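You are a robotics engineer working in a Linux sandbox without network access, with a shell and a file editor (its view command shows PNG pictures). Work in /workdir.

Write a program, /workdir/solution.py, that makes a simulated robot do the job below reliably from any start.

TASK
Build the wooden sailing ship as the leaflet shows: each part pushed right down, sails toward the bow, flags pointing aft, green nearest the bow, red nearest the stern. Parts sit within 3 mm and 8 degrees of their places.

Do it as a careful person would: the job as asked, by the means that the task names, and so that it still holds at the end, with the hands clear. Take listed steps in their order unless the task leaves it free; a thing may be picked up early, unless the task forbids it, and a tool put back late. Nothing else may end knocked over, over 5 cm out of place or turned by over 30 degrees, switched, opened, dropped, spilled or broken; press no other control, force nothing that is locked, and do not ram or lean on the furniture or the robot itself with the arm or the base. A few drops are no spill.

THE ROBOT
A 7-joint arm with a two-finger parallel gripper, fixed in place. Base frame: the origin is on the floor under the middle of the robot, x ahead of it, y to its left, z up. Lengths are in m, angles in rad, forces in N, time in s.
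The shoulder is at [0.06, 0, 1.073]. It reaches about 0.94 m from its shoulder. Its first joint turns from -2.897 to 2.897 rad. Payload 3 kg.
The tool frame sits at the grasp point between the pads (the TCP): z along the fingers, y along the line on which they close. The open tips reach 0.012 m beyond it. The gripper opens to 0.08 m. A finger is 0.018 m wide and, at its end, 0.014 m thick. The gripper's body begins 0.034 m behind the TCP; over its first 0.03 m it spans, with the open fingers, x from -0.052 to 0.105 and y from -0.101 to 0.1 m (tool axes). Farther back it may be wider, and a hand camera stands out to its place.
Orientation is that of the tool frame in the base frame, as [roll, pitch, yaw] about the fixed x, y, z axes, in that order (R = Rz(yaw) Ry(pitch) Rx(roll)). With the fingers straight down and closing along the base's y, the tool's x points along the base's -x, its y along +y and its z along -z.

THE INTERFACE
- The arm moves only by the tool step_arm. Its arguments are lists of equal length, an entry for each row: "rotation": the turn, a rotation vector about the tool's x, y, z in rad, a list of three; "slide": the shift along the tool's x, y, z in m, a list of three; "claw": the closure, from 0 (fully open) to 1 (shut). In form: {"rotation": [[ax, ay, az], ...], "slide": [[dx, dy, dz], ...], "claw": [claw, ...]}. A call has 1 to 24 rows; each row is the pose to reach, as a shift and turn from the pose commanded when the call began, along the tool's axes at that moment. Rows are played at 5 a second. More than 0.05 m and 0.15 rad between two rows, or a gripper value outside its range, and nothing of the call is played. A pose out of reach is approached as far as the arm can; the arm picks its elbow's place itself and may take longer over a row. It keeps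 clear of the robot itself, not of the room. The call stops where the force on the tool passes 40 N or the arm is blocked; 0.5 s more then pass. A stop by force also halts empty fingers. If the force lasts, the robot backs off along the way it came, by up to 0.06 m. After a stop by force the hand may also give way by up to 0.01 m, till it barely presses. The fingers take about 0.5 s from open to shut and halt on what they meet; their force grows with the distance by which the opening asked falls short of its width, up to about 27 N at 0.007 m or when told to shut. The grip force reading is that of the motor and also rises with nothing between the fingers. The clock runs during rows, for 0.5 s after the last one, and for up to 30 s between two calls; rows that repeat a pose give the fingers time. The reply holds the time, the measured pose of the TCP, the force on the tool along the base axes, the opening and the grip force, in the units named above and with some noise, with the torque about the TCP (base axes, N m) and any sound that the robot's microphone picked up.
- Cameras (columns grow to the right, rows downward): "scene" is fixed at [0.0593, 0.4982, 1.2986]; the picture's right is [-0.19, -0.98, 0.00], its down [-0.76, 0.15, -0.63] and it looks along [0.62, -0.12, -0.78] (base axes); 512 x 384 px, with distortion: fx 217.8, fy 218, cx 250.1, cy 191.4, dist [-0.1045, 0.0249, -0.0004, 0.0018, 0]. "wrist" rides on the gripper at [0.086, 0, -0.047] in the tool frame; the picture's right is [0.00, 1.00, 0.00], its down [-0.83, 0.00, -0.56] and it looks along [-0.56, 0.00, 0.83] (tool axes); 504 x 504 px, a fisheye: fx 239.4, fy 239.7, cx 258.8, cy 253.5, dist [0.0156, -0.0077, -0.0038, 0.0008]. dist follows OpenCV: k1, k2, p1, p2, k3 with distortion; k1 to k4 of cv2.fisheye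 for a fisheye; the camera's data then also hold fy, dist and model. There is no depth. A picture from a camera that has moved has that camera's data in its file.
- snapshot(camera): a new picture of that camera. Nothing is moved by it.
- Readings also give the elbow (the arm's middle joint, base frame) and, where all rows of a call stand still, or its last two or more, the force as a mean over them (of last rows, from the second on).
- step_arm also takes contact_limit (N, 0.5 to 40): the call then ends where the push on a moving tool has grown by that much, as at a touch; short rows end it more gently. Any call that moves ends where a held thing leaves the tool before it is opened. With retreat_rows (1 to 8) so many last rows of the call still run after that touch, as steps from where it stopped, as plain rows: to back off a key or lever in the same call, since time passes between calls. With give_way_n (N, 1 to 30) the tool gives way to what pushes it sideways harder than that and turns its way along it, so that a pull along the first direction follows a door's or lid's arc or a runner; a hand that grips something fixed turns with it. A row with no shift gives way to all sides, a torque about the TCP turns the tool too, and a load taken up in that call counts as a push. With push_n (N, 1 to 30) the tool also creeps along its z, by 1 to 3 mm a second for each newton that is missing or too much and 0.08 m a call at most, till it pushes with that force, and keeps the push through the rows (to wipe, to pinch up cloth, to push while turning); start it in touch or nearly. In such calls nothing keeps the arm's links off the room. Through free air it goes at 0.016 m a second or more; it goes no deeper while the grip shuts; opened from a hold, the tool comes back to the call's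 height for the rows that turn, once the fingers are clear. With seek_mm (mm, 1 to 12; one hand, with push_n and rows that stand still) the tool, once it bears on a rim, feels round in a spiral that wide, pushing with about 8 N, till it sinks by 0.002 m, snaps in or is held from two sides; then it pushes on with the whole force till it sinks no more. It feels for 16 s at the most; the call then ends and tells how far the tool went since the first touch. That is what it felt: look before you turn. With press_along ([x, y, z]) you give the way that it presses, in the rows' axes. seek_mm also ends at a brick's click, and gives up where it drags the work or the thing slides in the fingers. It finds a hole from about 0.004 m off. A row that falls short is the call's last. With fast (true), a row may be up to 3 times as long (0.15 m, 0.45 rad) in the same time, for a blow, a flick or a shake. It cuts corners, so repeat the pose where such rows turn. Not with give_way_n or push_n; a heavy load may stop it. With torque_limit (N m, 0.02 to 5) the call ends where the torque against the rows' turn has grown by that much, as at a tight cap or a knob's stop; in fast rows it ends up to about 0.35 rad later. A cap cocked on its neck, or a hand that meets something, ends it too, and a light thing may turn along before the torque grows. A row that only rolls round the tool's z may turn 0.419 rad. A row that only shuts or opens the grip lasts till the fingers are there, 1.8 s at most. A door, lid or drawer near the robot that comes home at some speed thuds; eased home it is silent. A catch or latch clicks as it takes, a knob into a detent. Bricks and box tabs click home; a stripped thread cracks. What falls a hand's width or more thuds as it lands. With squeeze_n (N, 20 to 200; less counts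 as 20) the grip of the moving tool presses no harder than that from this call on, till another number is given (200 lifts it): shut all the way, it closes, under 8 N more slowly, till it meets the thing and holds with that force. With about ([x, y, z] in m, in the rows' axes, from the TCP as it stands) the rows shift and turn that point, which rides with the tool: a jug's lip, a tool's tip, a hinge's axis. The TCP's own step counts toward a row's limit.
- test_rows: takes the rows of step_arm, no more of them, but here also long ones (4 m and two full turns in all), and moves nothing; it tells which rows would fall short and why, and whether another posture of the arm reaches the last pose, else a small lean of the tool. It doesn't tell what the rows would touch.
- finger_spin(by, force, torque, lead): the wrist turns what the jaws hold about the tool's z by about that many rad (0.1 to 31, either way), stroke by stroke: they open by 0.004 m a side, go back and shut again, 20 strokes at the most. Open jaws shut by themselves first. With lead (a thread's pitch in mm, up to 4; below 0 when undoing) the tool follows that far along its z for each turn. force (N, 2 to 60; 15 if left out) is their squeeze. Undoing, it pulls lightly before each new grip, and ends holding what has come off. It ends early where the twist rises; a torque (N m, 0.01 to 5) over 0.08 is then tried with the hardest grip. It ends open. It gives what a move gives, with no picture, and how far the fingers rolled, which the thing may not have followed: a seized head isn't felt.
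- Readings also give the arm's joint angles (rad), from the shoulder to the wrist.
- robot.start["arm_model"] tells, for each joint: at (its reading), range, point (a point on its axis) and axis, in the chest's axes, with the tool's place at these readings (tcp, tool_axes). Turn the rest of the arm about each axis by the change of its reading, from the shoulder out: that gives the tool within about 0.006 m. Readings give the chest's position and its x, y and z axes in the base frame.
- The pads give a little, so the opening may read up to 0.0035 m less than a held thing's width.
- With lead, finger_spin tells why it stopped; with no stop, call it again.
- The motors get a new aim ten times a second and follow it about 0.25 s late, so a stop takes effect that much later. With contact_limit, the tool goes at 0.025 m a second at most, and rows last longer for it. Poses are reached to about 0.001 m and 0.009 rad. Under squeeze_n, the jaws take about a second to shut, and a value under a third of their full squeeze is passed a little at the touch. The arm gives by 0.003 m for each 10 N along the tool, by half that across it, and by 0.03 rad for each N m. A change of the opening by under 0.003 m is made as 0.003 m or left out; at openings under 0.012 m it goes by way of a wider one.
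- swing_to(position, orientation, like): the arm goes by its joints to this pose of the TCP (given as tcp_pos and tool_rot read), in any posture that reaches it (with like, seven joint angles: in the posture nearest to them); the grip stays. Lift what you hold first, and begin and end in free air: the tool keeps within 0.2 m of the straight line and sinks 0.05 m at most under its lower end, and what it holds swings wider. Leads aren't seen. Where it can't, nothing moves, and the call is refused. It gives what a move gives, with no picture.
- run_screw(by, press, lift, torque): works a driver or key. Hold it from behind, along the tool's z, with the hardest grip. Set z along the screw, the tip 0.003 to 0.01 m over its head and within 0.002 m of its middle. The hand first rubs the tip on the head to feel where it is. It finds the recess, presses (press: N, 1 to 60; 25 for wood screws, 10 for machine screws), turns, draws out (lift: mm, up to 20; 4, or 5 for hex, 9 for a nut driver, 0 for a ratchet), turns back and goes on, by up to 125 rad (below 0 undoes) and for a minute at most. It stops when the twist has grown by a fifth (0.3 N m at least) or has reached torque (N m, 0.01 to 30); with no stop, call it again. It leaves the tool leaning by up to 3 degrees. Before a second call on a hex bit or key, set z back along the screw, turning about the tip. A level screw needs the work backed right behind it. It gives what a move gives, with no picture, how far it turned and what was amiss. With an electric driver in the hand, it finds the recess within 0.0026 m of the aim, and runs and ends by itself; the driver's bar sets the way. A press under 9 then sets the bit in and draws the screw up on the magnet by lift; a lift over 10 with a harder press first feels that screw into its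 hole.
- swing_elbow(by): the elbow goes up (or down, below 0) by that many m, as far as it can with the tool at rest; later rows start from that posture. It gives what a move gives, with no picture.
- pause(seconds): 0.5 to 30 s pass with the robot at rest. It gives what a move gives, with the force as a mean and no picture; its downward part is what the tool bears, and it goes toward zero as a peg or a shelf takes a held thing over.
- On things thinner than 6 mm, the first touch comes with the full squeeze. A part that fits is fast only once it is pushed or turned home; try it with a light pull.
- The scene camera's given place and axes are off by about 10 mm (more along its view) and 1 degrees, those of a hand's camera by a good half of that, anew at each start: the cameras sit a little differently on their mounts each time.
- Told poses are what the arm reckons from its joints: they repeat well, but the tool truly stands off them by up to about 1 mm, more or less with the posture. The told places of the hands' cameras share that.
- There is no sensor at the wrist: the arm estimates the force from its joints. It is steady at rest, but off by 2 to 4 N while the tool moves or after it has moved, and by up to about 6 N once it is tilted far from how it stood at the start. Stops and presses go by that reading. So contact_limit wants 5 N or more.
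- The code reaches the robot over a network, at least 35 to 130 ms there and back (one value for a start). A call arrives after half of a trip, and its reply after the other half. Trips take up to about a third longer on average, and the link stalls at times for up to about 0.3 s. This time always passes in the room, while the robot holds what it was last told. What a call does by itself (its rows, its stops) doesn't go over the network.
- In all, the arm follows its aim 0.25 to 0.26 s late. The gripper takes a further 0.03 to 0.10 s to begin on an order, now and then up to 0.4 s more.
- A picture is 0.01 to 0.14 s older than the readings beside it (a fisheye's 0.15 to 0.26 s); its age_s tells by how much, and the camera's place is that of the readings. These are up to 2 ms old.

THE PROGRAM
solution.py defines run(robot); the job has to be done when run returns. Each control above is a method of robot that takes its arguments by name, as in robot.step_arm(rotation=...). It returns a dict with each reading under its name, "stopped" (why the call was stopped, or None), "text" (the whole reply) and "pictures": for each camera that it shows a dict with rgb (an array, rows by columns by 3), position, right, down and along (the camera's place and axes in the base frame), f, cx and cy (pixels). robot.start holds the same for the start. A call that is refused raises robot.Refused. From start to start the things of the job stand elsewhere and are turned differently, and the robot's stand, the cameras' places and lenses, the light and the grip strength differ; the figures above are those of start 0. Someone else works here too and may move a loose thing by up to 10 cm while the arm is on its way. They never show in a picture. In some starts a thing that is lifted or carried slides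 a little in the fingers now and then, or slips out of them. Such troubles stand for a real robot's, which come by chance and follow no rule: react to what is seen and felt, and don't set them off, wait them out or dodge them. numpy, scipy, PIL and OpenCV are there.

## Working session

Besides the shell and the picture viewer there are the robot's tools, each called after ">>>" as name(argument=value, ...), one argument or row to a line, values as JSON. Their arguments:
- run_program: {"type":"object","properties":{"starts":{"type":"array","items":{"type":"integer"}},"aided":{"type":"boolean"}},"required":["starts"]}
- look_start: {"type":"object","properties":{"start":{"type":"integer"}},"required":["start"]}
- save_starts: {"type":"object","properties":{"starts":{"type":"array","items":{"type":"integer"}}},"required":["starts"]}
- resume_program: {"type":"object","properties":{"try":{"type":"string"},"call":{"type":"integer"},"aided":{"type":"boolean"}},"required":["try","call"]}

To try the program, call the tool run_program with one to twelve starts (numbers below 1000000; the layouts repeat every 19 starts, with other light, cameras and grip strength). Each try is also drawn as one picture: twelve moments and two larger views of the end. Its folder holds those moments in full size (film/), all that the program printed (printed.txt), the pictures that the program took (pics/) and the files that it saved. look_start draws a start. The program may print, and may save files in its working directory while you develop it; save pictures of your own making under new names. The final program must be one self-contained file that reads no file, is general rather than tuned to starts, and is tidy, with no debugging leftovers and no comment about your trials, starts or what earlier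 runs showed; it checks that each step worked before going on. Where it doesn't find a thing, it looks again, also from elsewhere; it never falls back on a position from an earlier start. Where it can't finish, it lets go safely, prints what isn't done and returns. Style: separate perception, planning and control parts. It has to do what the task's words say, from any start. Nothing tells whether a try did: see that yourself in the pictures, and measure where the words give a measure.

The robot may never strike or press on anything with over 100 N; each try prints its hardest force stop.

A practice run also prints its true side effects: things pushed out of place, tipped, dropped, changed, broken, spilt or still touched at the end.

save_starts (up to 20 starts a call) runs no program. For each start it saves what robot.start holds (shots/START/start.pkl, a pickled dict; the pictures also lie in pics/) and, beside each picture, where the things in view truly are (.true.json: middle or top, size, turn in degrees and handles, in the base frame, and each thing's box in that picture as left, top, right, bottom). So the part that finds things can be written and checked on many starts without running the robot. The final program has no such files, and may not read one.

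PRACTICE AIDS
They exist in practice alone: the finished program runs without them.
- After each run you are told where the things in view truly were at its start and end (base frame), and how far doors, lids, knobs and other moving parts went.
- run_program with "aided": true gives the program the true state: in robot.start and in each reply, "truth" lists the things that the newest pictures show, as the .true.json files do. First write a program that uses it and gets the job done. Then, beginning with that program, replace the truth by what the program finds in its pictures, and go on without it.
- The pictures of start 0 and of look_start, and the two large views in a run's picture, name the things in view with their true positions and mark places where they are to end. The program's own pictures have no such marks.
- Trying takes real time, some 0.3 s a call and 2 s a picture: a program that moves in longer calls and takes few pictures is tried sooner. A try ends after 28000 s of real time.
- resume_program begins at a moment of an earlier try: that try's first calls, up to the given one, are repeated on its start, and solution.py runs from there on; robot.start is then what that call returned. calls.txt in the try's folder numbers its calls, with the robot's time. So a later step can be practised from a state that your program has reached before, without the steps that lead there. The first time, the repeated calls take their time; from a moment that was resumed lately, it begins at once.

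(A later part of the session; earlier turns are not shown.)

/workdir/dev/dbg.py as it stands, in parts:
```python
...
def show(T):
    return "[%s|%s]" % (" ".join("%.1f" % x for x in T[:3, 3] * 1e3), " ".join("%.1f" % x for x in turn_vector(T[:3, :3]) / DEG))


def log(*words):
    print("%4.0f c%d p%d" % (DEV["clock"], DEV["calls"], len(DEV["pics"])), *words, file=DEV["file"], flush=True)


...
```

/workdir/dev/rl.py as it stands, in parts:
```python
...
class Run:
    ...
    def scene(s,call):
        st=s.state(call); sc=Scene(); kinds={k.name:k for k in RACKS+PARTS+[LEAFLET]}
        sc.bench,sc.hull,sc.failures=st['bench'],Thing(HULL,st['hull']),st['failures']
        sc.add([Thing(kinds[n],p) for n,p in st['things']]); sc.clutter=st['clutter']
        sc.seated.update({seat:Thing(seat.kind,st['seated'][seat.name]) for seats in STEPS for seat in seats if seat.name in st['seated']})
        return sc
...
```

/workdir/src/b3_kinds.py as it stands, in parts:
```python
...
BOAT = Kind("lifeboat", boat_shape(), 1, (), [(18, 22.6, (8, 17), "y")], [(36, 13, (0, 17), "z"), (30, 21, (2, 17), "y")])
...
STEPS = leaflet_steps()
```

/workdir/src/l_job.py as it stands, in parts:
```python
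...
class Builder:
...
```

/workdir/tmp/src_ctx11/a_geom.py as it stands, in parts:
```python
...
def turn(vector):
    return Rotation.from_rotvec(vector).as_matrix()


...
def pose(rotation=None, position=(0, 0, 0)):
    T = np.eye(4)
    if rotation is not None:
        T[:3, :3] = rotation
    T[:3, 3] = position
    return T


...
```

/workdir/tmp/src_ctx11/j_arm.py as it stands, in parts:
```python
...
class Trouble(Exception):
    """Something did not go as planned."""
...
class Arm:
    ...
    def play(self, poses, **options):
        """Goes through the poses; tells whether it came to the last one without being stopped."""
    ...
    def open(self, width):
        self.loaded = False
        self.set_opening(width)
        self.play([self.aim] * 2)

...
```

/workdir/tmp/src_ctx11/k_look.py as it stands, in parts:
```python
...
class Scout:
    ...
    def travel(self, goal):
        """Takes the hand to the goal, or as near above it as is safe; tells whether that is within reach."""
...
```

```bash
cd /workdir && cat dev/dbg.py; cat src/b3_kinds.py
```

```text
import resource, os, pickle, time, traceback
np.set_printoptions(suppress=True, linewidth=200)
DEV = dict(film=True, calls=0, pics=[], truth=[], states=[], clock=0.0, file=open("log.txt", "w"))


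def show(T):
    return "[%s|%s]" % (" ".join("%.1f" % x for x in T[:3, 3] * 1e3), " ".join("%.1f" % x for x in turn_vector(T[:3, :3]) / DEG))


def log(*words):
    print("%4.0f c%d p%d" % (DEV["clock"], DEV["calls"], len(DEV["pics"])), *words, file=DEV["file"], flush=True)


def desc(f):
    a, r = np.degrees(np.arctan2(-f.pose[2, 0], f.pose[2, 2])), np.degrees(np.arcsin(np.clip(f.pose[2, 1], -1, 1)))
    return f.kind.name + ("" if abs(a) + abs(r) < 8 else " a%d r%d" % (a, r)) + "@%.0f,%.0f" % tuple(f.middle[:2] * 1e3)


def sound(reply):
    DEV["clock"] = reply.get("time_s", DEV["clock"])
    for line in reply["text"].split("\n"):
        if any(w in line for w in ("sound", "heard", "short", "thud", "click")):
            log("  SAYS", line[:200])


def keep(arm, reply):
    DEV["truth"] = reply.get("truth") or []
    DEV["pics"].append(dict(call=DEV["calls"], tool=arm.tool, opening=arm.opening, truth=DEV["truth"], joints=arm.joints))


def off_truth(thing):
    same = [t for t in DEV["truth"] if thing.kind.name in t["name"]]
    if not same:
        return ""
    t = min(same, key=lambda t: np.linalg.norm(thing.middle - t["centre"]))
    if np.linalg.norm(thing.middle - t["centre"]) > 0.04:
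        return "T?"
    return "T(%s) y%.0f t%s/%.0f" % (" ".join("%.0f" % x for x in (np.array(t["centre"]) - thing.middle) * 1e3), (t["yaw"] - heading(thing.pose[:3, 0]) / DEG + 180) % 360 - 180, t["tilt"], np.arccos(min(1, thing.pose[2, 2])) / DEG)


class Counted:
    def __init__(self, robot):
        self.robot, self.start, self.Refused = robot, robot.start, robot.Refused

    def __getattr__(self, name):
        def call(**kw):
            reply = getattr(self.robot, name)(**kw)
            DEV["calls"] += 1
            return reply
        return call


def checkpoint(b):
    sc = b.scene
    if sc.hull is None:
        return
    pack = lambda things: [(t.kind.name, t.pose) for t in things]
    DEV["states"].append(dict(call=DEV["calls"], bench=sc.bench, hull=sc.hull.pose, things=pack(sc.fixtures + sc.loose), clutter=sc.clutter, failures=list(sc.failures),
                              seated={s.name: t.pose for s, t in sc.seated.items()}, mount_error=View.mount_error, mount=b.arm.mount, aim=b.arm.aim, closure=b.arm.closure,
                              suspects=list(b.scout.suspects), holding=bool(b.scout.hold)))
    pickle.dump(dict(states=DEV["states"], pics=DEV["pics"], start=DEV["start"]), open("state.pkl", "wb"))
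    DEV.setdefault("t0", os.path.getmtime("state.pkl"))
    if os.path.getmtime("state.pkl") - DEV["t0"] > 60 * LIMIT and not DEV.get("over"):
        DEV["over"] = True
        raise Stuck("the practice time is over")


import fcntl


def gated(function):
    def call(*a, **k):
        while True:
            for n in range(3):
                f = open("/tmp/gate%d" % n, "w")
                try:
                    fcntl.flock(f, fcntl.LOCK_EX | fcntl.LOCK_NB)
                except OSError:
                    f.close()
                    continue
                try:
                    return function(*a, **k)
                finally:
                    f.close()
            import select
            select.select([], [], [], 2)
    return call


Scout.discover = gated(Scout.discover)


def resume(b):
    if RESUME is None:
        return False
    s, sc = RESUME["state"], b.scene
    kinds = {k.name: k for k in RACKS + PARTS + [LEAFLET]}
    sc.bench, sc.hull, sc.failures = s["bench"], Thing(HULL, s["hull"]), s["failures"]
    sc.add([Thing(kinds[n], p) for n, p in s["things"]])
    sc.clutter = s["clutter"]
    sc.seated.update({seat: Thing(seat.kind, s["seated"][seat.name]) for seats in STEPS for seat in seats if seat.name in s["seated"]})
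    sc.ever_filled.update(sc.seated)
    View.mount_error, b.arm.mount, b.arm.aim, b.arm.closure, b.scout.suspects = s["mount_error"], s["mount"], s["aim"], s["closure"], s["suspects"]
    return True


real_run = run


def run(robot):
    robot = Counted(robot)
    if RESUME is not None:
        robot.start = {**RESUME["start"], **{k: v for k, v in robot.start.items() if k != "pictures"}, "arm_model": RESUME["start"]["arm_model"]}
        DEV["calls"] = RESUME["state"]["call"]
    DEV["start"] = {k: v for k, v in robot.start.items() if k != "pictures"}
    DEV["start"]["pictures"] = {"wrist": {k: v for k, v in robot.start["pictures"]["wrist"].items() if k != "rgb"}}
    log(os.getcwd(), os.cpu_count(), os.path.exists("/workdir/src"))
    try:
        real_run(robot)
    except Exception:
        log(traceback.format_exc())
        print(traceback.format_exc()[-600:])


class Kind:
    """A kind of thing, of which the kit has count.

    alike: turns about its z, in degrees, after which it looks much the same.
    pinches: boxes whose faces the pads can hold, each with the axes along which they may close.
    ends: further such boxes, which do only to shift the part.
    flaps: such boxes at its foot, by which it can be rolled over when it lies upside down.
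    centre: its centre of mass in mm, where that is not the middle of its surface.
    slots: for what stays on the bench, the kinds that it holds and their places in mm.
    """

    def __init__(self, name, shape, count, alike=(), pinches=(), ends=(), flaps=(), centre=None, slots=None):
        self.name, self.shape, self.count, self.alike = name, shape, count, alike
        self.pinches, self.ends, self.flaps, self.slots = pinches, ends, flaps, slots
        self.centre = shape.skin_points.mean(0) if centre is None else np.multiply(centre, MM)
        self.rests = self.resting_poses() if slots is None else [(np.eye(4), 1.0)]

    def holds(self, other):
        return any(kind is other for kind, _ in self.slots or ())

    def resting_poses(self):
        """The poses in which it stays on a level top at z = 0, each with the tilt that would topple it."""
        rests = []
        for *outward, offset in ConvexHull(self.shape.outmost).equations:
            if all(T[2, :3] @ outward > -0.998 for T, _ in rests):
                T = pose(aligning(outward, -EZ), -offset * EZ)
                corners, (x, y, height) = apply(T, self.shape.outmost), apply(T, self.centre)
                support = ConvexHull(corners[corners[:, 2] < 0.7 * MM, :2], qhull_options="QJ")
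                margin = -(support.equations @ (x, y, 1)).max()
                if margin > 0:
                    rests.append((shifted(T, (-x, -y, 0)), np.arctan2(margin, height)))
        return rests


def sail_kind(name, yard, head, foot, drop, centre):
    """It is held by its hub, or at need by the ends of its yard or by its cloth."""
    ends = [((8, 14), sorted((side * head, side * yard)), (4, 10), "xz") for side in (-1, 1)]
    return Kind(name, sail_shape(yard, head, foot, drop), 3, (), [((-16.9, 7.9), 17.8, (0, 12), "y")], ends,
                [((18.5, 24.5), 24, (-0.53 * drop - 8, -0.53 * drop + 8), "x")], centre)


def shaft_holds(thickness, *middles):
    return [(*sizes, (z - 15, z + 15), axis) for z in middles for sizes, axis in (((5, thickness), "y"), ((thickness, 5), "x"))]


QUARTERS, ROUND = (90, 180, 270), (-30, 30)
CABIN = Kind("cabin", cabin_shape(), 1, QUARTERS, [(59.6, 57.5, (19, 30), "xy"), (56, 53.6, (0, 30), "z")])
BOAT = Kind("lifeboat", boat_shape(), 1, (), [(18, 22.6, (8, 17), "y")], [(36, 13, (0, 17), "z"), (30, 21, (2, 17), "y")])
HELM = Kind("helm", helm_shape(), 1, (90,), [(15.7, 15.7, (0, 13.9), "xy")], [(7, 24, (19, 31), "y"), (3, 18, (20, 35), "x")])
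CANNON = Kind("cannon", cannon_shape(), 2, (180,), [(16.2, 21.5, (0, 11.6), "xy")], [(8, (-20, 10.7), (11, 21), "y"), (8, (-12, 10), (12, 19), "x")])
SHORT_MAST = Kind("short mast", mast_shape(112), 2, ROUND, [(8, 8, (86, 110), "xy")], shaft_holds(11.8, 33, 62))
LONG_MAST = Kind("long mast", mast_shape(132), 1, ROUND, [(8, 8, (106, 130), "xy")], shaft_holds(11.8, 33, 72))
LARGE_SAIL = sail_kind("large sail", 63.8, 55, 61.8, 38.2, (4.8, 0, 2.5))
TOPMAST = Kind("topmast", topmast_shape(), 3, ROUND, [(8, 8, (62, 85), "xy")], shaft_holds(10.8, 41), centre=(0, 0, 27))
SMALL_SAIL = sail_kind("small sail", 47.8, 40.3, 45.4, 29.3, (2.9, 0, 4.2))
FLAGS = [Kind(f"{name} flag", flag_shape(colour), 1, QUARTERS, [(14.7, 14.7, (0, 15.7), "xy")], [((-9, 2), 3.4, (21, 35), "y")])
         for name, colour in (("green", GREEN), ("yellow", YELLOW), ("red", RED))]
PARTS = [CABIN, BOAT, HELM, CANNON, SHORT_MAST, LONG_MAST, LARGE_SAIL, TOPMAST, SMALL_SAIL, *FLAGS]
SAILS, SPARS = [LARGE_SAIL, SMALL_SAIL], [SHORT_MAST, LONG_MAST, TOPMAST]
HULL = Kind("hull", hull_shape(), 1, slots=[])
LEAFLET = Kind("leaflet", leaflet_shape(), 1, slots=[])
RACKS = [Kind("mast rack", mast_rack_shape(), 1, slots=[(k, (x, 0, 7)) for k in (SHORT_MAST, LONG_MAST) for x in (-50, 0, 50)]),
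         *(Kind(f"rack of the {k.name}s", sail_rack_shape(seat), 1, (180,), slots=[(k, (x, 0, seat)) for x in (-55, 0, 55)])
           for k, seat in ((LARGE_SAIL, 58.9), (SMALL_SAIL, 48.9)))]
SIBLINGS = {a: b for pair in ((SHORT_MAST, LONG_MAST), SAILS, RACKS[1:]) for a, b in itertools.permutations(pair)}


def lying_spar(kind, at):
    return kind in SPARS and abs(at[2, 2]) < 0.7


class Thing(Body):
    """A thing of the kit, where it is believed to be."""

    def __init__(self, kind, at):
        super().__init__(kind.shape, at)
        self.kind, self.merit = kind, 0.0


class Seat:
    """A part's place on the hull or on the part in another seat (mm), and the turns (degrees) in which it may sit there.

    depth is the way that it slides from the first touch until it is right down.
    """

    def __init__(self, kind, where, place, turns, depth, base=None):
        self.kind, self.name, self.depth, self.base = kind, f"{kind.name} {where}".strip(), depth * MM, base
        self.place = np.multiply(place, MM) + (base.place if base else 0)
        self.poses = [pose(turn(EZ * angle * DEG), self.place) for angle in turns]


def leaflet_steps():
    """The seats in the order of the leaflet's steps; within a step the order is free."""
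    any_turn, stations = (0, *QUARTERS), ("at the bow", "in the middle", "at the stern")
    cabin = Seat(CABIN, "", (-154, 0, DECK), (0,), 8)
    masts = [Seat(kind, where, (x, 0, DECK - 15), any_turn, 15)
             for kind, where, x in zip((SHORT_MAST, LONG_MAST, SHORT_MAST), stations, MAST_X)]
    collars = [mast.kind.shape.size[2] / MM - 26 for mast in masts]
    topmasts = [Seat(TOPMAST, where, (0, 0, z + 12), any_turn, 14, mast) for where, z, mast in zip(stations, collars, masts)]
    return [[cabin],
            [Seat(BOAT, "", (-48, 0, DECK), (0, 180), 8), Seat(HELM, "", (12, 0, 30), (0, 180), 8, cabin)],
            [Seat(CANNON, "to starboard", (52, -24, DECK), (0,), 8), Seat(CANNON, "to port", (52, 24, DECK), (180,), 8)],
            masts,
            [Seat(LARGE_SAIL, where, (0, 0, z), (0,), 26, mast) for where, z, mast in zip(stations, collars, masts)],
            topmasts,
            [Seat(SMALL_SAIL, where, (0, 0, 62), (0,), 25, topmast) for where, topmast in zip(stations, topmasts)],
            [Seat(flag, "", (0, 0, 74), (0,), 13, topmast) for flag, topmast in zip(FLAGS, topmasts)]]


STEPS = leaflet_steps()
```

```bash
cd /workdir && cat > dev/m_drop.py <<'E'


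DROP_RNG = np.random.default_rng(os.getpid())
DROPPED = collections.Counter()
DROP_PLAN = {BOAT: 0.5, SHORT_MAST: 0.35, LONG_MAST: 0.5, TOPMAST: 0.35}
STEPS[:] = [[STEPS[1][0]], STEPS[3], STEPS[4], STEPS[5]]
plain_take = Builder.take


def dropping_take(self, thing, stance, views):
    plain_take(self, thing, stance, views)
    if thing.pose[2, 2] > 0.98 and DROPPED[thing.kind] < 1 + (thing.kind is TOPMAST) and DROP_RNG.random() < DROP_PLAN.get(thing.kind, 0):
        DROPPED[thing.kind] += 1
        arm = self.arm
        goal = arm.tool.copy()
        share = DROP_RNG.uniform(0.0, 0.4)
        goal[:2, 3] += share * (self.scene.hull.middle - goal[:3, 3])[:2]
        goal[2, 3] += DROP_RNG.uniform(0.0, 0.04)
        goal[:3, :3] = turn(DROP_RNG.normal(0, 0.15, 3) * (1, 1, 0)) @ goal[:3, :3]
        self.scout.travel(goal)
        log("DROP", thing.kind.name, show(arm.tool))
        arm.open(0.05)
        arm.play([arm.aim] * 3)
        raise Trouble("dropped for practice")


Builder.take = dropping_take
E
MODE=drop LIMIT=50 python dev/build.py
```

```text
3071 lines
```

>>> run_program(
  starts=[209,210,211,212,213,214,215,216],
  aided=true,
)

```text
start 209: the program ran to its end; ended at 1835 s after 1085 calls; force stops 1, the hardest at 40 N; side effects: none; picture: runs/029_start209/film.png
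truly, at the start (base frame, m): ship hull middle [0.642, 0.427, 0.791], turned -41.0 degrees; ship cabin middle [0.364, 0.34, 0.759], turned 2.0 degrees; ship helm middle [0.425, 0.28, 0.759], turned -10.0 degrees; lifeboat middle [0.599, 0.156, 0.748], turned 35.0 degrees; model cannon middle [0.268, 0.394, 0.751], turned 77.0 degrees; model cannon middle [0.716, -0.062, 0.751], turned 5.0 degrees; short mast middle [0.446, 0.719, 0.803], turned -63.0 degrees; large sail middle [0.235, 0.64, 0.784], turned -35.0 degrees; topmast middle [0.475, 0.234, 0.783], turned -21.0 degrees; small sail middle [0.587, 0.169, 0.756], turned 80.0 degrees; red flag middle [0.614, 0.308, 0.758], turned -151.0 degrees; long mast middle [0.424, 0.764, 0.813], turned -63.0 degrees; large sail middle [0.28, 0.609, 0.784], turned -35.0 degrees; topmast middle [0.796, 0.197, 0.783], turned 24.0 degrees; small sail middle [0.716, 0.06, 0.779], turned -45.0 degrees; yellow flag middle [0.428, 0.418, 0.758], turned 174.0 degrees
truly, at the end (base frame, m): ship hull middle [0.642, 0.427, 0.791], turned -41.0 degrees; ship cabin middle [0.643, 0.212, 0.759], turned 60.0 degrees; ship helm middle [0.425, 0.284, 0.759], turned -7.0 degrees; lifeboat middle [0.586, 0.475, 0.818], turned -41.0 degrees; model cannon middle [0.268, 0.394, 0.751], turned 77.0 degrees; model cannon middle [0.716, -0.062, 0.751], turned 5.0 degrees; short mast middle [0.551, 0.505, 0.851], turned 49.0 degrees; large sail middle [0.626, 0.441, 0.886], turned -40.0 degrees; topmast middle [0.544, 0.297, 0.75], turned 73.0 degrees; small sail middle [0.376, 0.483, 0.748], turned 91.0 degrees; red flag middle [0.555, 0.163, 0.758], turned -60.0 degrees; long mast middle [0.623, 0.444, 0.861], turned -131.0 degrees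; large sail middle [0.702, 0.376, 0.866], turned -40.0 degrees; topmast middle [0.699, 0.378, 0.936], turned 49.0 degrees; small sail middle [0.716, 0.06, 0.779], turned -45.0 degrees; yellow flag middle [0.428, 0.418, 0.758], turned 174.0 degrees
Stopped, as the practice time is over.
Not fitted: topmast at the stern

start 210: the program ran to its end; ended at 1112 s after 836 calls; force stops 0; side effects: none; picture: runs/029_start210/film.png
truly, at the start (base frame, m): ship hull middle [0.352, 0.564, 0.791], turned -38.0 degrees; ship cabin middle [0.155, 0.529, 0.759], turned -160.0 degrees; ship helm middle [-0.086, 0.754, 0.759], turned -3.0 degrees; lifeboat middle [0.446, 0.303, 0.748], turned -44.0 degrees; model cannon middle [0.242, 0.325, 0.751], turned 34.0 degrees; model cannon middle [0.199, 0.419, 0.751], turned -173.0 degrees; short mast middle [0.099, 0.82, 0.803], turned -44.0 degrees; large sail middle [-0.008, 0.708, 0.772], turned -91.0 degrees; topmast middle [0.649, 0.345, 0.783], turned -65.0 degrees; small sail middle [0.298, 0.239, 0.748], turned -165.0 degrees; red flag middle [0.378, 0.358, 0.758], turned 28.0 degrees; long mast middle [0.063, 0.854, 0.813], turned -44.0 degrees; large sail middle [-0.011, 0.645, 0.784], turned -43.0 degrees; topmast middle [0.344, 0.412, 0.783], turned -94.0 degrees; small sail middle [0.453, 0.207, 0.779], turned -42.0 degrees; yellow flag middle [0.288, 0.356, 0.758], turned 148.0 degrees
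truly, at the end (base frame, m): ship hull middle [0.352, 0.564, 0.791], turned -38.0 degrees; ship cabin middle [0.155, 0.529, 0.759], turned -160.0 degrees; ship helm middle [-0.086, 0.754, 0.759], turned -3.0 degrees; lifeboat middle [0.296, 0.609, 0.818], turned 142.0 degrees; model cannon middle [0.242, 0.325, 0.751], turned 34.0 degrees; model cannon middle [0.199, 0.419, 0.751], turned -173.0 degrees; short mast middle [0.411, 0.517, 0.851], turned 51.0 degrees; large sail middle [0.261, 0.637, 0.866], turned -38.0 degrees; topmast middle [0.411, 0.517, 0.936], turned -38.0 degrees; small sail middle [0.298, 0.239, 0.748], turned -165.0 degrees; red flag middle [0.378, 0.358, 0.758], turned 28.0 degrees; long mast middle [0.333, 0.579, 0.861], turned 142.0 degrees; large sail middle [0.336, 0.577, 0.886], turned -38.0 degrees; topmast middle [0.259, 0.639, 0.936], turned 52.0 degrees; small sail middle [0.453, 0.207, 0.779], turned -42.0 degrees; yellow flag middle [0.288, 0.356, 0.758], turned 148.0 degrees
The ship is built.

start 211: the program ran to its end; ended at 1713 s after 903 calls; force stops 0; side effects: none; picture: runs/029_start211/film.png
truly, at the start (base frame, m): ship hull middle [0.427, 0.492, 0.791], turned -45.0 degrees; ship cabin middle [0.19, 0.432, 0.759], turned 163.0 degrees; ship helm middle [0.514, 0.605, 0.759], turned 90.0 degrees; lifeboat middle [0.37, 0.381, 0.748], turned 141.0 degrees; model cannon middle [0.337, 0.305, 0.751], turned -113.0 degrees; model cannon middle [0.451, 0.261, 0.751], turned -170.0 degrees; short mast middle [0.226, 0.766, 0.803], turned -68.0 degrees; large sail middle [0.069, 0.694, 0.784], turned -55.0 degrees; topmast middle [0.659, 0.459, 0.783], turned 115.0 degrees; small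 sail middle [0.358, 0.196, 0.761], turned 110.0 degrees; red flag middle [0.409, 0.304, 0.758], turned -11.0 degrees; long mast middle [0.207, 0.813, 0.813], turned -68.0 degrees; large sail middle [0.1, 0.649, 0.784], turned -55.0 degrees; topmast middle [0.702, 0.29, 0.783], turned 83.0 degrees; small sail middle [0.517, 0.147, 0.779], turned -34.0 degrees; yellow flag middle [0.208, 0.566, 0.758], turned -90.0 degrees
truly, at the end (base frame, m): ship hull middle [0.435, 0.462, 0.791], turned -35.0 degrees; ship cabin middle [0.19, 0.432, 0.759], turned 163.0 degrees; ship helm middle [0.514, 0.605, 0.759], turned 90.0 degrees; lifeboat middle [0.376, 0.503, 0.818], turned 145.0 degrees; model cannon middle [0.337, 0.305, 0.751], turned -113.0 degrees; model cannon middle [0.451, 0.261, 0.751], turned -170.0 degrees; short mast middle [0.497, 0.419, 0.851], turned 55.0 degrees; large sail middle [0.559, 0.294, 0.747], turned 59.0 degrees; topmast middle [0.659, 0.459, 0.783], turned 115.0 degrees; small sail middle [0.358, 0.196, 0.761], turned 110.0 degrees; red flag middle [0.409, 0.304, 0.758], turned -11.0 degrees; long mast middle [0.415, 0.476, 0.861], turned 55.0 degrees; large sail middle [0.355, 0.698, 0.747], turned -30.0 degrees; topmast middle [0.702, 0.29, 0.783], turned 83.0 degrees; small sail middle [0.517, 0.147, 0.779], turned -34.0 degrees; yellow flag middle [0.208, 0.566, 0.758], turned -90.0 degrees
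Stopped, as the practice time is over.
Not fitted: large sail at the bow, large sail in the middle, large sail at the stern, topmast at the bow, topmast in the middle, topmast at the stern

start 212: the program ran to its end; ended at 1169 s after 642 calls; force stops 0; side effects: none; picture: runs/029_start212/film.png
truly, at the start (base frame, m): ship hull middle [0.649, 0.155, 0.791], turned -90.0 degrees; ship cabin middle [0.466, 0.342, 0.759], turned 171.0 degrees; ship helm middle [0.438, 0.036, 0.759], turned -22.0 degrees; lifeboat middle [0.569, 0.372, 0.748], turned 81.0 degrees; model cannon middle [0.401, 0.315, 0.751], turned -24.0 degrees; model cannon middle [0.541, 0.159, 0.751], turned 44.0 degrees; short mast middle [0.629, 0.492, 0.803], turned -90.0 degrees; large sail middle [0.468, 0.604, 0.747], turned 83.0 degrees; topmast middle [0.562, 0.226, 0.783], turned -132.0 degrees; small sail middle [0.448, -0.065, 0.748], turned 115.0 degrees; red flag middle [0.463, 0.123, 0.758], turned 145.0 degrees; long mast middle [0.629, 0.542, 0.813], turned -90.0 degrees; large sail middle [0.448, 0.524, 0.757], turned -94.0 degrees; topmast middle [0.707, -0.185, 0.783], turned 172.0 degrees; small sail middle [0.509, -0.14, 0.779], turned -93.0 degrees; yellow flag middle [0.515, 0.095, 0.758], turned 144.0 degrees
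truly, at the end (base frame, m): ship hull middle [0.649, 0.155, 0.791], turned -90.0 degrees; ship cabin middle [0.466, 0.342, 0.759], turned 171.0 degrees; ship helm middle [0.438, 0.036, 0.759], turned -22.0 degrees; lifeboat middle [0.649, 0.227, 0.818], turned 90.0 degrees; model cannon middle [0.541, 0.159, 0.751], turned 44.0 degrees; short mast middle [0.86, 0.149, 0.769], turned 2.0 degrees; large sail middle [0.595, 0.501, 0.747], turned 0.0 degrees; topmast middle [0.562, 0.226, 0.783], turned -132.0 degrees; small sail middle [0.598, -0.222, 0.748], turned 150.0 degrees; red flag middle [0.463, 0.123, 0.758], turned 145.0 degrees; long mast middle [0.846, 0.146, 0.813], turned -94.0 degrees; large sail middle [0.881, 0.035, 0.785], turned -5.0 degrees; topmast middle [0.707, -0.185, 0.783], turned 172.0 degrees; small sail middle [0.509, -0.14, 0.779], turned -93.0 degrees; yellow flag middle [0.515, 0.095, 0.758], turned 144.0 degrees; short mast middle [0.837, 0.046, 0.803], turned -95.0 degrees
Stopped, as a part could not be found or taken.
Not fitted: short mast at the bow, long mast in the middle, short mast at the stern, large sail at the bow, large sail in the middle, large sail at the stern, topmast at the bow, topmast in the middle, topmast at the stern

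start 213: the program ran to its end; ended at 1849 s after 1028 calls; force stops 0; side effects: none; picture: runs/029_start213/film.png
truly, at the start (base frame, m): ship hull middle [0.408, 0.494, 0.791], turned -38.0 degrees; ship cabin middle [0.107, 0.547, 0.759], turned 112.0 degrees; ship helm middle [0.013, 0.544, 0.759], turned 58.0 degrees; lifeboat middle [0.415, 0.322, 0.748], turned 108.0 degrees; model cannon middle [0.301, 0.448, 0.751], turned 124.0 degrees; model cannon middle [0.237, 0.407, 0.751], turned 127.0 degrees; short mast middle [0.152, 0.762, 0.803], turned -57.0 degrees; large sail middle [-0.025, 0.707, 0.784], turned -29.0 degrees; topmast middle [0.542, 0.52, 0.783], turned 25.0 degrees; small sail middle [0.366, 0.239, 0.748], turned 38.0 degrees; red flag middle [0.28, 0.343, 0.758], turned -144.0 degrees; long mast middle [0.125, 0.804, 0.813], turned -57.0 degrees; large sail middle [0.023, 0.679, 0.784], turned -29.0 degrees; topmast middle [0.348, 0.371, 0.783], turned -27.0 degrees; small sail middle [0.51, 0.174, 0.779], turned -44.0 degrees; yellow flag middle [0.176, 0.435, 0.758], turned -123.0 degrees
truly, at the end (base frame, m): ship hull middle [0.408, 0.494, 0.791], turned -38.0 degrees; ship cabin middle [0.107, 0.547, 0.759], turned 112.0 degrees; ship helm middle [0.013, 0.544, 0.759], turned 58.0 degrees; lifeboat middle [0.351, 0.539, 0.818], turned -38.0 degrees; model cannon middle [0.301, 0.448, 0.751], turned 124.0 degrees; model cannon middle [0.237, 0.407, 0.751], turned 127.0 degrees; short mast middle [0.314, 0.567, 0.851], turned 142.0 degrees; large sail middle [0.47, 0.445, 0.866], turned -38.0 degrees; topmast middle [0.467, 0.447, 0.936], turned -38.0 degrees; small sail middle [0.687, 0.369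, 0.748], turned 180.0 degrees; red flag middle [0.28, 0.343, 0.758], turned -144.0 degrees; large sail middle [0.392, 0.507, 0.886], turned -38.0 degrees; topmast middle [0.389, 0.509, 0.956], turned 142.0 degrees; small sail middle [0.51, 0.174, 0.779], turned -44.0 degrees; yellow flag middle [0.176, 0.435, 0.758], turned -123.0 degrees; short mast middle [0.467, 0.447, 0.851], turned 52.0 degrees
Stopped, as the practice time is over.
Not fitted: topmast at the stern

start 214: the program ran to its end; ended at 1560 s after 1102 calls; force stops 0; side effects: none; picture: runs/029_start214/film.png
truly, at the start (base frame, m): ship hull middle [0.38, 0.467, 0.791], turned -45.0 degrees; ship cabin middle [0.166, 0.419, 0.759], turned 42.0 degrees; ship helm middle [0.41, 0.608, 0.759], turned 75.0 degrees; lifeboat middle [0.486, 0.513, 0.748], turned -88.0 degrees; model cannon middle [0.34, 0.319, 0.751], turned -178.0 degrees; model cannon middle [0.597, 0.323, 0.751], turned -34.0 degrees; short mast middle [0.186, 0.784, 0.803], turned -33.0 degrees; large sail middle [0.014, 0.688, 0.784], turned -38.0 degrees; topmast middle [0.471, 0.046, 0.783], turned -131.0 degrees; small sail middle [0.328, 0.249, 0.748], turned -135.0 degrees; red flag middle [0.239, 0.354, 0.758], turned -153.0 degrees; long mast middle [0.144, 0.811, 0.813], turned -33.0 degrees; large sail middle [0.058, 0.654, 0.784], turned -38.0 degrees; topmast middle [0.549, 0.423, 0.783], turned 44.0 degrees; small sail middle [0.479, 0.184, 0.779], turned -57.0 degrees; yellow flag middle [0.231, 0.447, 0.758], turned 170.0 degrees
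truly, at the end (base frame, m): ship hull middle [0.38, 0.467, 0.791], turned -45.0 degrees; ship cabin middle [0.166, 0.419, 0.759], turned 42.0 degrees; ship helm middle [0.41, 0.608, 0.759], turned 75.0 degrees; lifeboat middle [0.329, 0.518, 0.818], turned 135.0 degrees; model cannon middle [0.34, 0.319, 0.751], turned -178.0 degrees; model cannon middle [0.597, 0.323, 0.751], turned -34.0 degrees; short mast middle [0.295, 0.551, 0.851], turned 135.0 degrees; large sail middle [0.014, 0.687, 0.784], turned -38.0 degrees; topmast middle [0.471, 0.046, 0.783], turned -131.0 degrees; small sail middle [0.125, 0.504, 0.748], turned -30.0 degrees; red flag middle [0.239, 0.354, 0.758], turned -153.0 degrees; long mast middle [0.362, 0.484, 0.859], turned 135.0 degrees; large sail middle [0.057, 0.653, 0.784], turned -38.0 degrees; topmast middle [0.549, 0.423, 0.783], turned 44.0 degrees; small sail middle [0.479, 0.184, 0.779], turned -57.0 degrees; yellow flag middle [0.231, 0.447, 0.758], turned 170.0 degrees
Stopped, as a part could not be found or taken.
Not fitted: long mast in the middle, large sail at the bow, large sail in the middle, large sail at the stern, topmast at the bow, topmast in the middle, topmast at the stern

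start 215: the program ran to its end; ended at 1369 s after 733 calls; force stops 0; side effects: none; picture: runs/029_start215/film.png
truly, at the start (base frame, m): ship hull middle [0.675, 0.172, 0.791], turned -89.0 degrees; ship cabin middle [0.551, 0.216, 0.759], turned 78.0 degrees; ship helm middle [0.511, 0.099, 0.759], turned 174.0 degrees; lifeboat middle [0.576, 0.519, 0.748], turned -37.0 degrees; model cannon middle [0.597, 0.034, 0.751], turned 5.0 degrees; model cannon middle [0.778, -0.014, 0.751], turned -59.0 degrees; short mast middle [0.815, 0.472, 0.803], turned -59.0 degrees; large sail middle [0.672, 0.565, 0.784], turned -107.0 degrees; topmast middle [0.498, -0.06, 0.783], turned -96.0 degrees; small sail middle [0.647, -0.117, 0.779], turned -128.0 degrees; red flag middle [0.575, -0.026, 0.758], turned 166.0 degrees; long mast middle [0.79, 0.515, 0.813], turned -59.0 degrees; large sail middle [0.656, 0.513, 0.784], turned -107.0 degrees; topmast middle [0.782, -0.078, 0.783], turned 155.0 degrees; small sail middle [0.613, -0.161, 0.779], turned -128.0 degrees; yellow flag middle [0.47, 0.147, 0.758], turned 113.0 degrees
truly, at the end (base frame, m): ship hull middle [0.675, 0.172, 0.791], turned -89.0 degrees; ship cabin middle [0.551, 0.216, 0.759], turned 78.0 degrees; ship helm middle [0.511, 0.099, 0.759], turned 174.0 degrees; lifeboat middle [0.674, 0.245, 0.818], turned -89.0 degrees; model cannon middle [0.597, 0.034, 0.751], turned 5.0 degrees; model cannon middle [0.778, -0.014, 0.751], turned -59.0 degrees; short mast middle [0.673, 0.292, 0.851], turned 1.0 degrees; large sail middle [0.511, 0.306, 0.747], turned -91.0 degrees; topmast middle [0.498, -0.06, 0.783], turned -96.0 degrees; small sail middle [0.647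, -0.117, 0.779], turned -128.0 degrees; red flag middle [0.575, -0.026, 0.758], turned 166.0 degrees; long mast middle [0.788, 0.324, 0.748], turned -5.0 degrees; large sail middle [0.761, -0.251, 0.747], turned -89.0 degrees; topmast middle [0.782, -0.078, 0.783], turned 155.0 degrees; small sail middle [0.613, -0.161, 0.779], turned -128.0 degrees; yellow flag middle [0.47, 0.147, 0.758], turned 113.0 degrees
Stopped, as a part could not be found or taken.
Not fitted: long mast in the middle, large sail at the bow, large sail in the middle, large sail at the stern, topmast at the bow, topmast in the middle, topmast at the stern

start 216: the program ran to its end; ended at 1695 s after 1189 calls; force stops 0; side effects: none; picture: runs/029_start216/film.png
truly, at the start (base frame, m): ship hull middle [0.534, 0.456, 0.791], turned -45.0 degrees; ship cabin middle [0.649, 0.482, 0.759], turned -47.0 degrees; ship helm middle [0.439, 0.223, 0.759], turned -164.0 degrees; lifeboat middle [0.457, 0.306, 0.748], turned 174.0 degrees; model cannon middle [0.814, 0.445, 0.751], turned 141.0 degrees; model cannon middle [0.375, 0.357, 0.751], turned -177.0 degrees; short mast middle [0.315, 0.728, 0.803], turned -59.0 degrees; large sail middle [0.192, 0.636, 0.784], turned -61.0 degrees; topmast middle [0.603, 0.079, 0.783], turned -131.0 degrees; small sail middle [0.572, 0.205, 0.754], turned -154.0 degrees; red flag middle [0.599, 0.286, 0.758], turned 119.0 degrees; long mast middle [0.289, 0.771, 0.813], turned -59.0 degrees; large sail middle [0.218, 0.588, 0.784], turned -61.0 degrees; topmast middle [0.765, 0.284, 0.783], turned 162.0 degrees; small sail middle [0.649, 0.147, 0.779], turned -53.0 degrees; yellow flag middle [0.386, 0.458, 0.758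], turned -30.0 degrees
truly, at the end (base frame, m): ship hull middle [0.534, 0.456, 0.791], turned -45.0 degrees; ship cabin middle [0.467, 0.289, 0.759], turned -180.0 degrees; ship helm middle [0.439, 0.223, 0.759], turned -164.0 degrees; lifeboat middle [0.482, 0.508, 0.818], turned 135.0 degrees; model cannon middle [0.814, 0.445, 0.751], turned 141.0 degrees; model cannon middle [0.375, 0.357, 0.751], turned -177.0 degrees; short mast middle [0.449, 0.541, 0.851], turned 45.0 degrees; large sail middle [0.519, 0.471, 0.886], turned -44.0 degrees; topmast middle [0.516, 0.474, 0.956], turned -45.0 degrees; small sail middle [0.572, 0.205, 0.754], turned -154.0 degrees; red flag middle [0.599, 0.286, 0.758], turned 119.0 degrees; long mast middle [0.516, 0.474, 0.861], turned 45.0 degrees; large sail middle [0.59, 0.4, 0.866], turned -46.0 degrees; topmast middle [0.587, 0.403, 0.936], turned -136.0 degrees; small sail middle [0.649, 0.147, 0.779], turned -53.0 degrees; yellow flag middle [0.386, 0.458, 0.758], turned -30.0 degrees
The ship is built.
```

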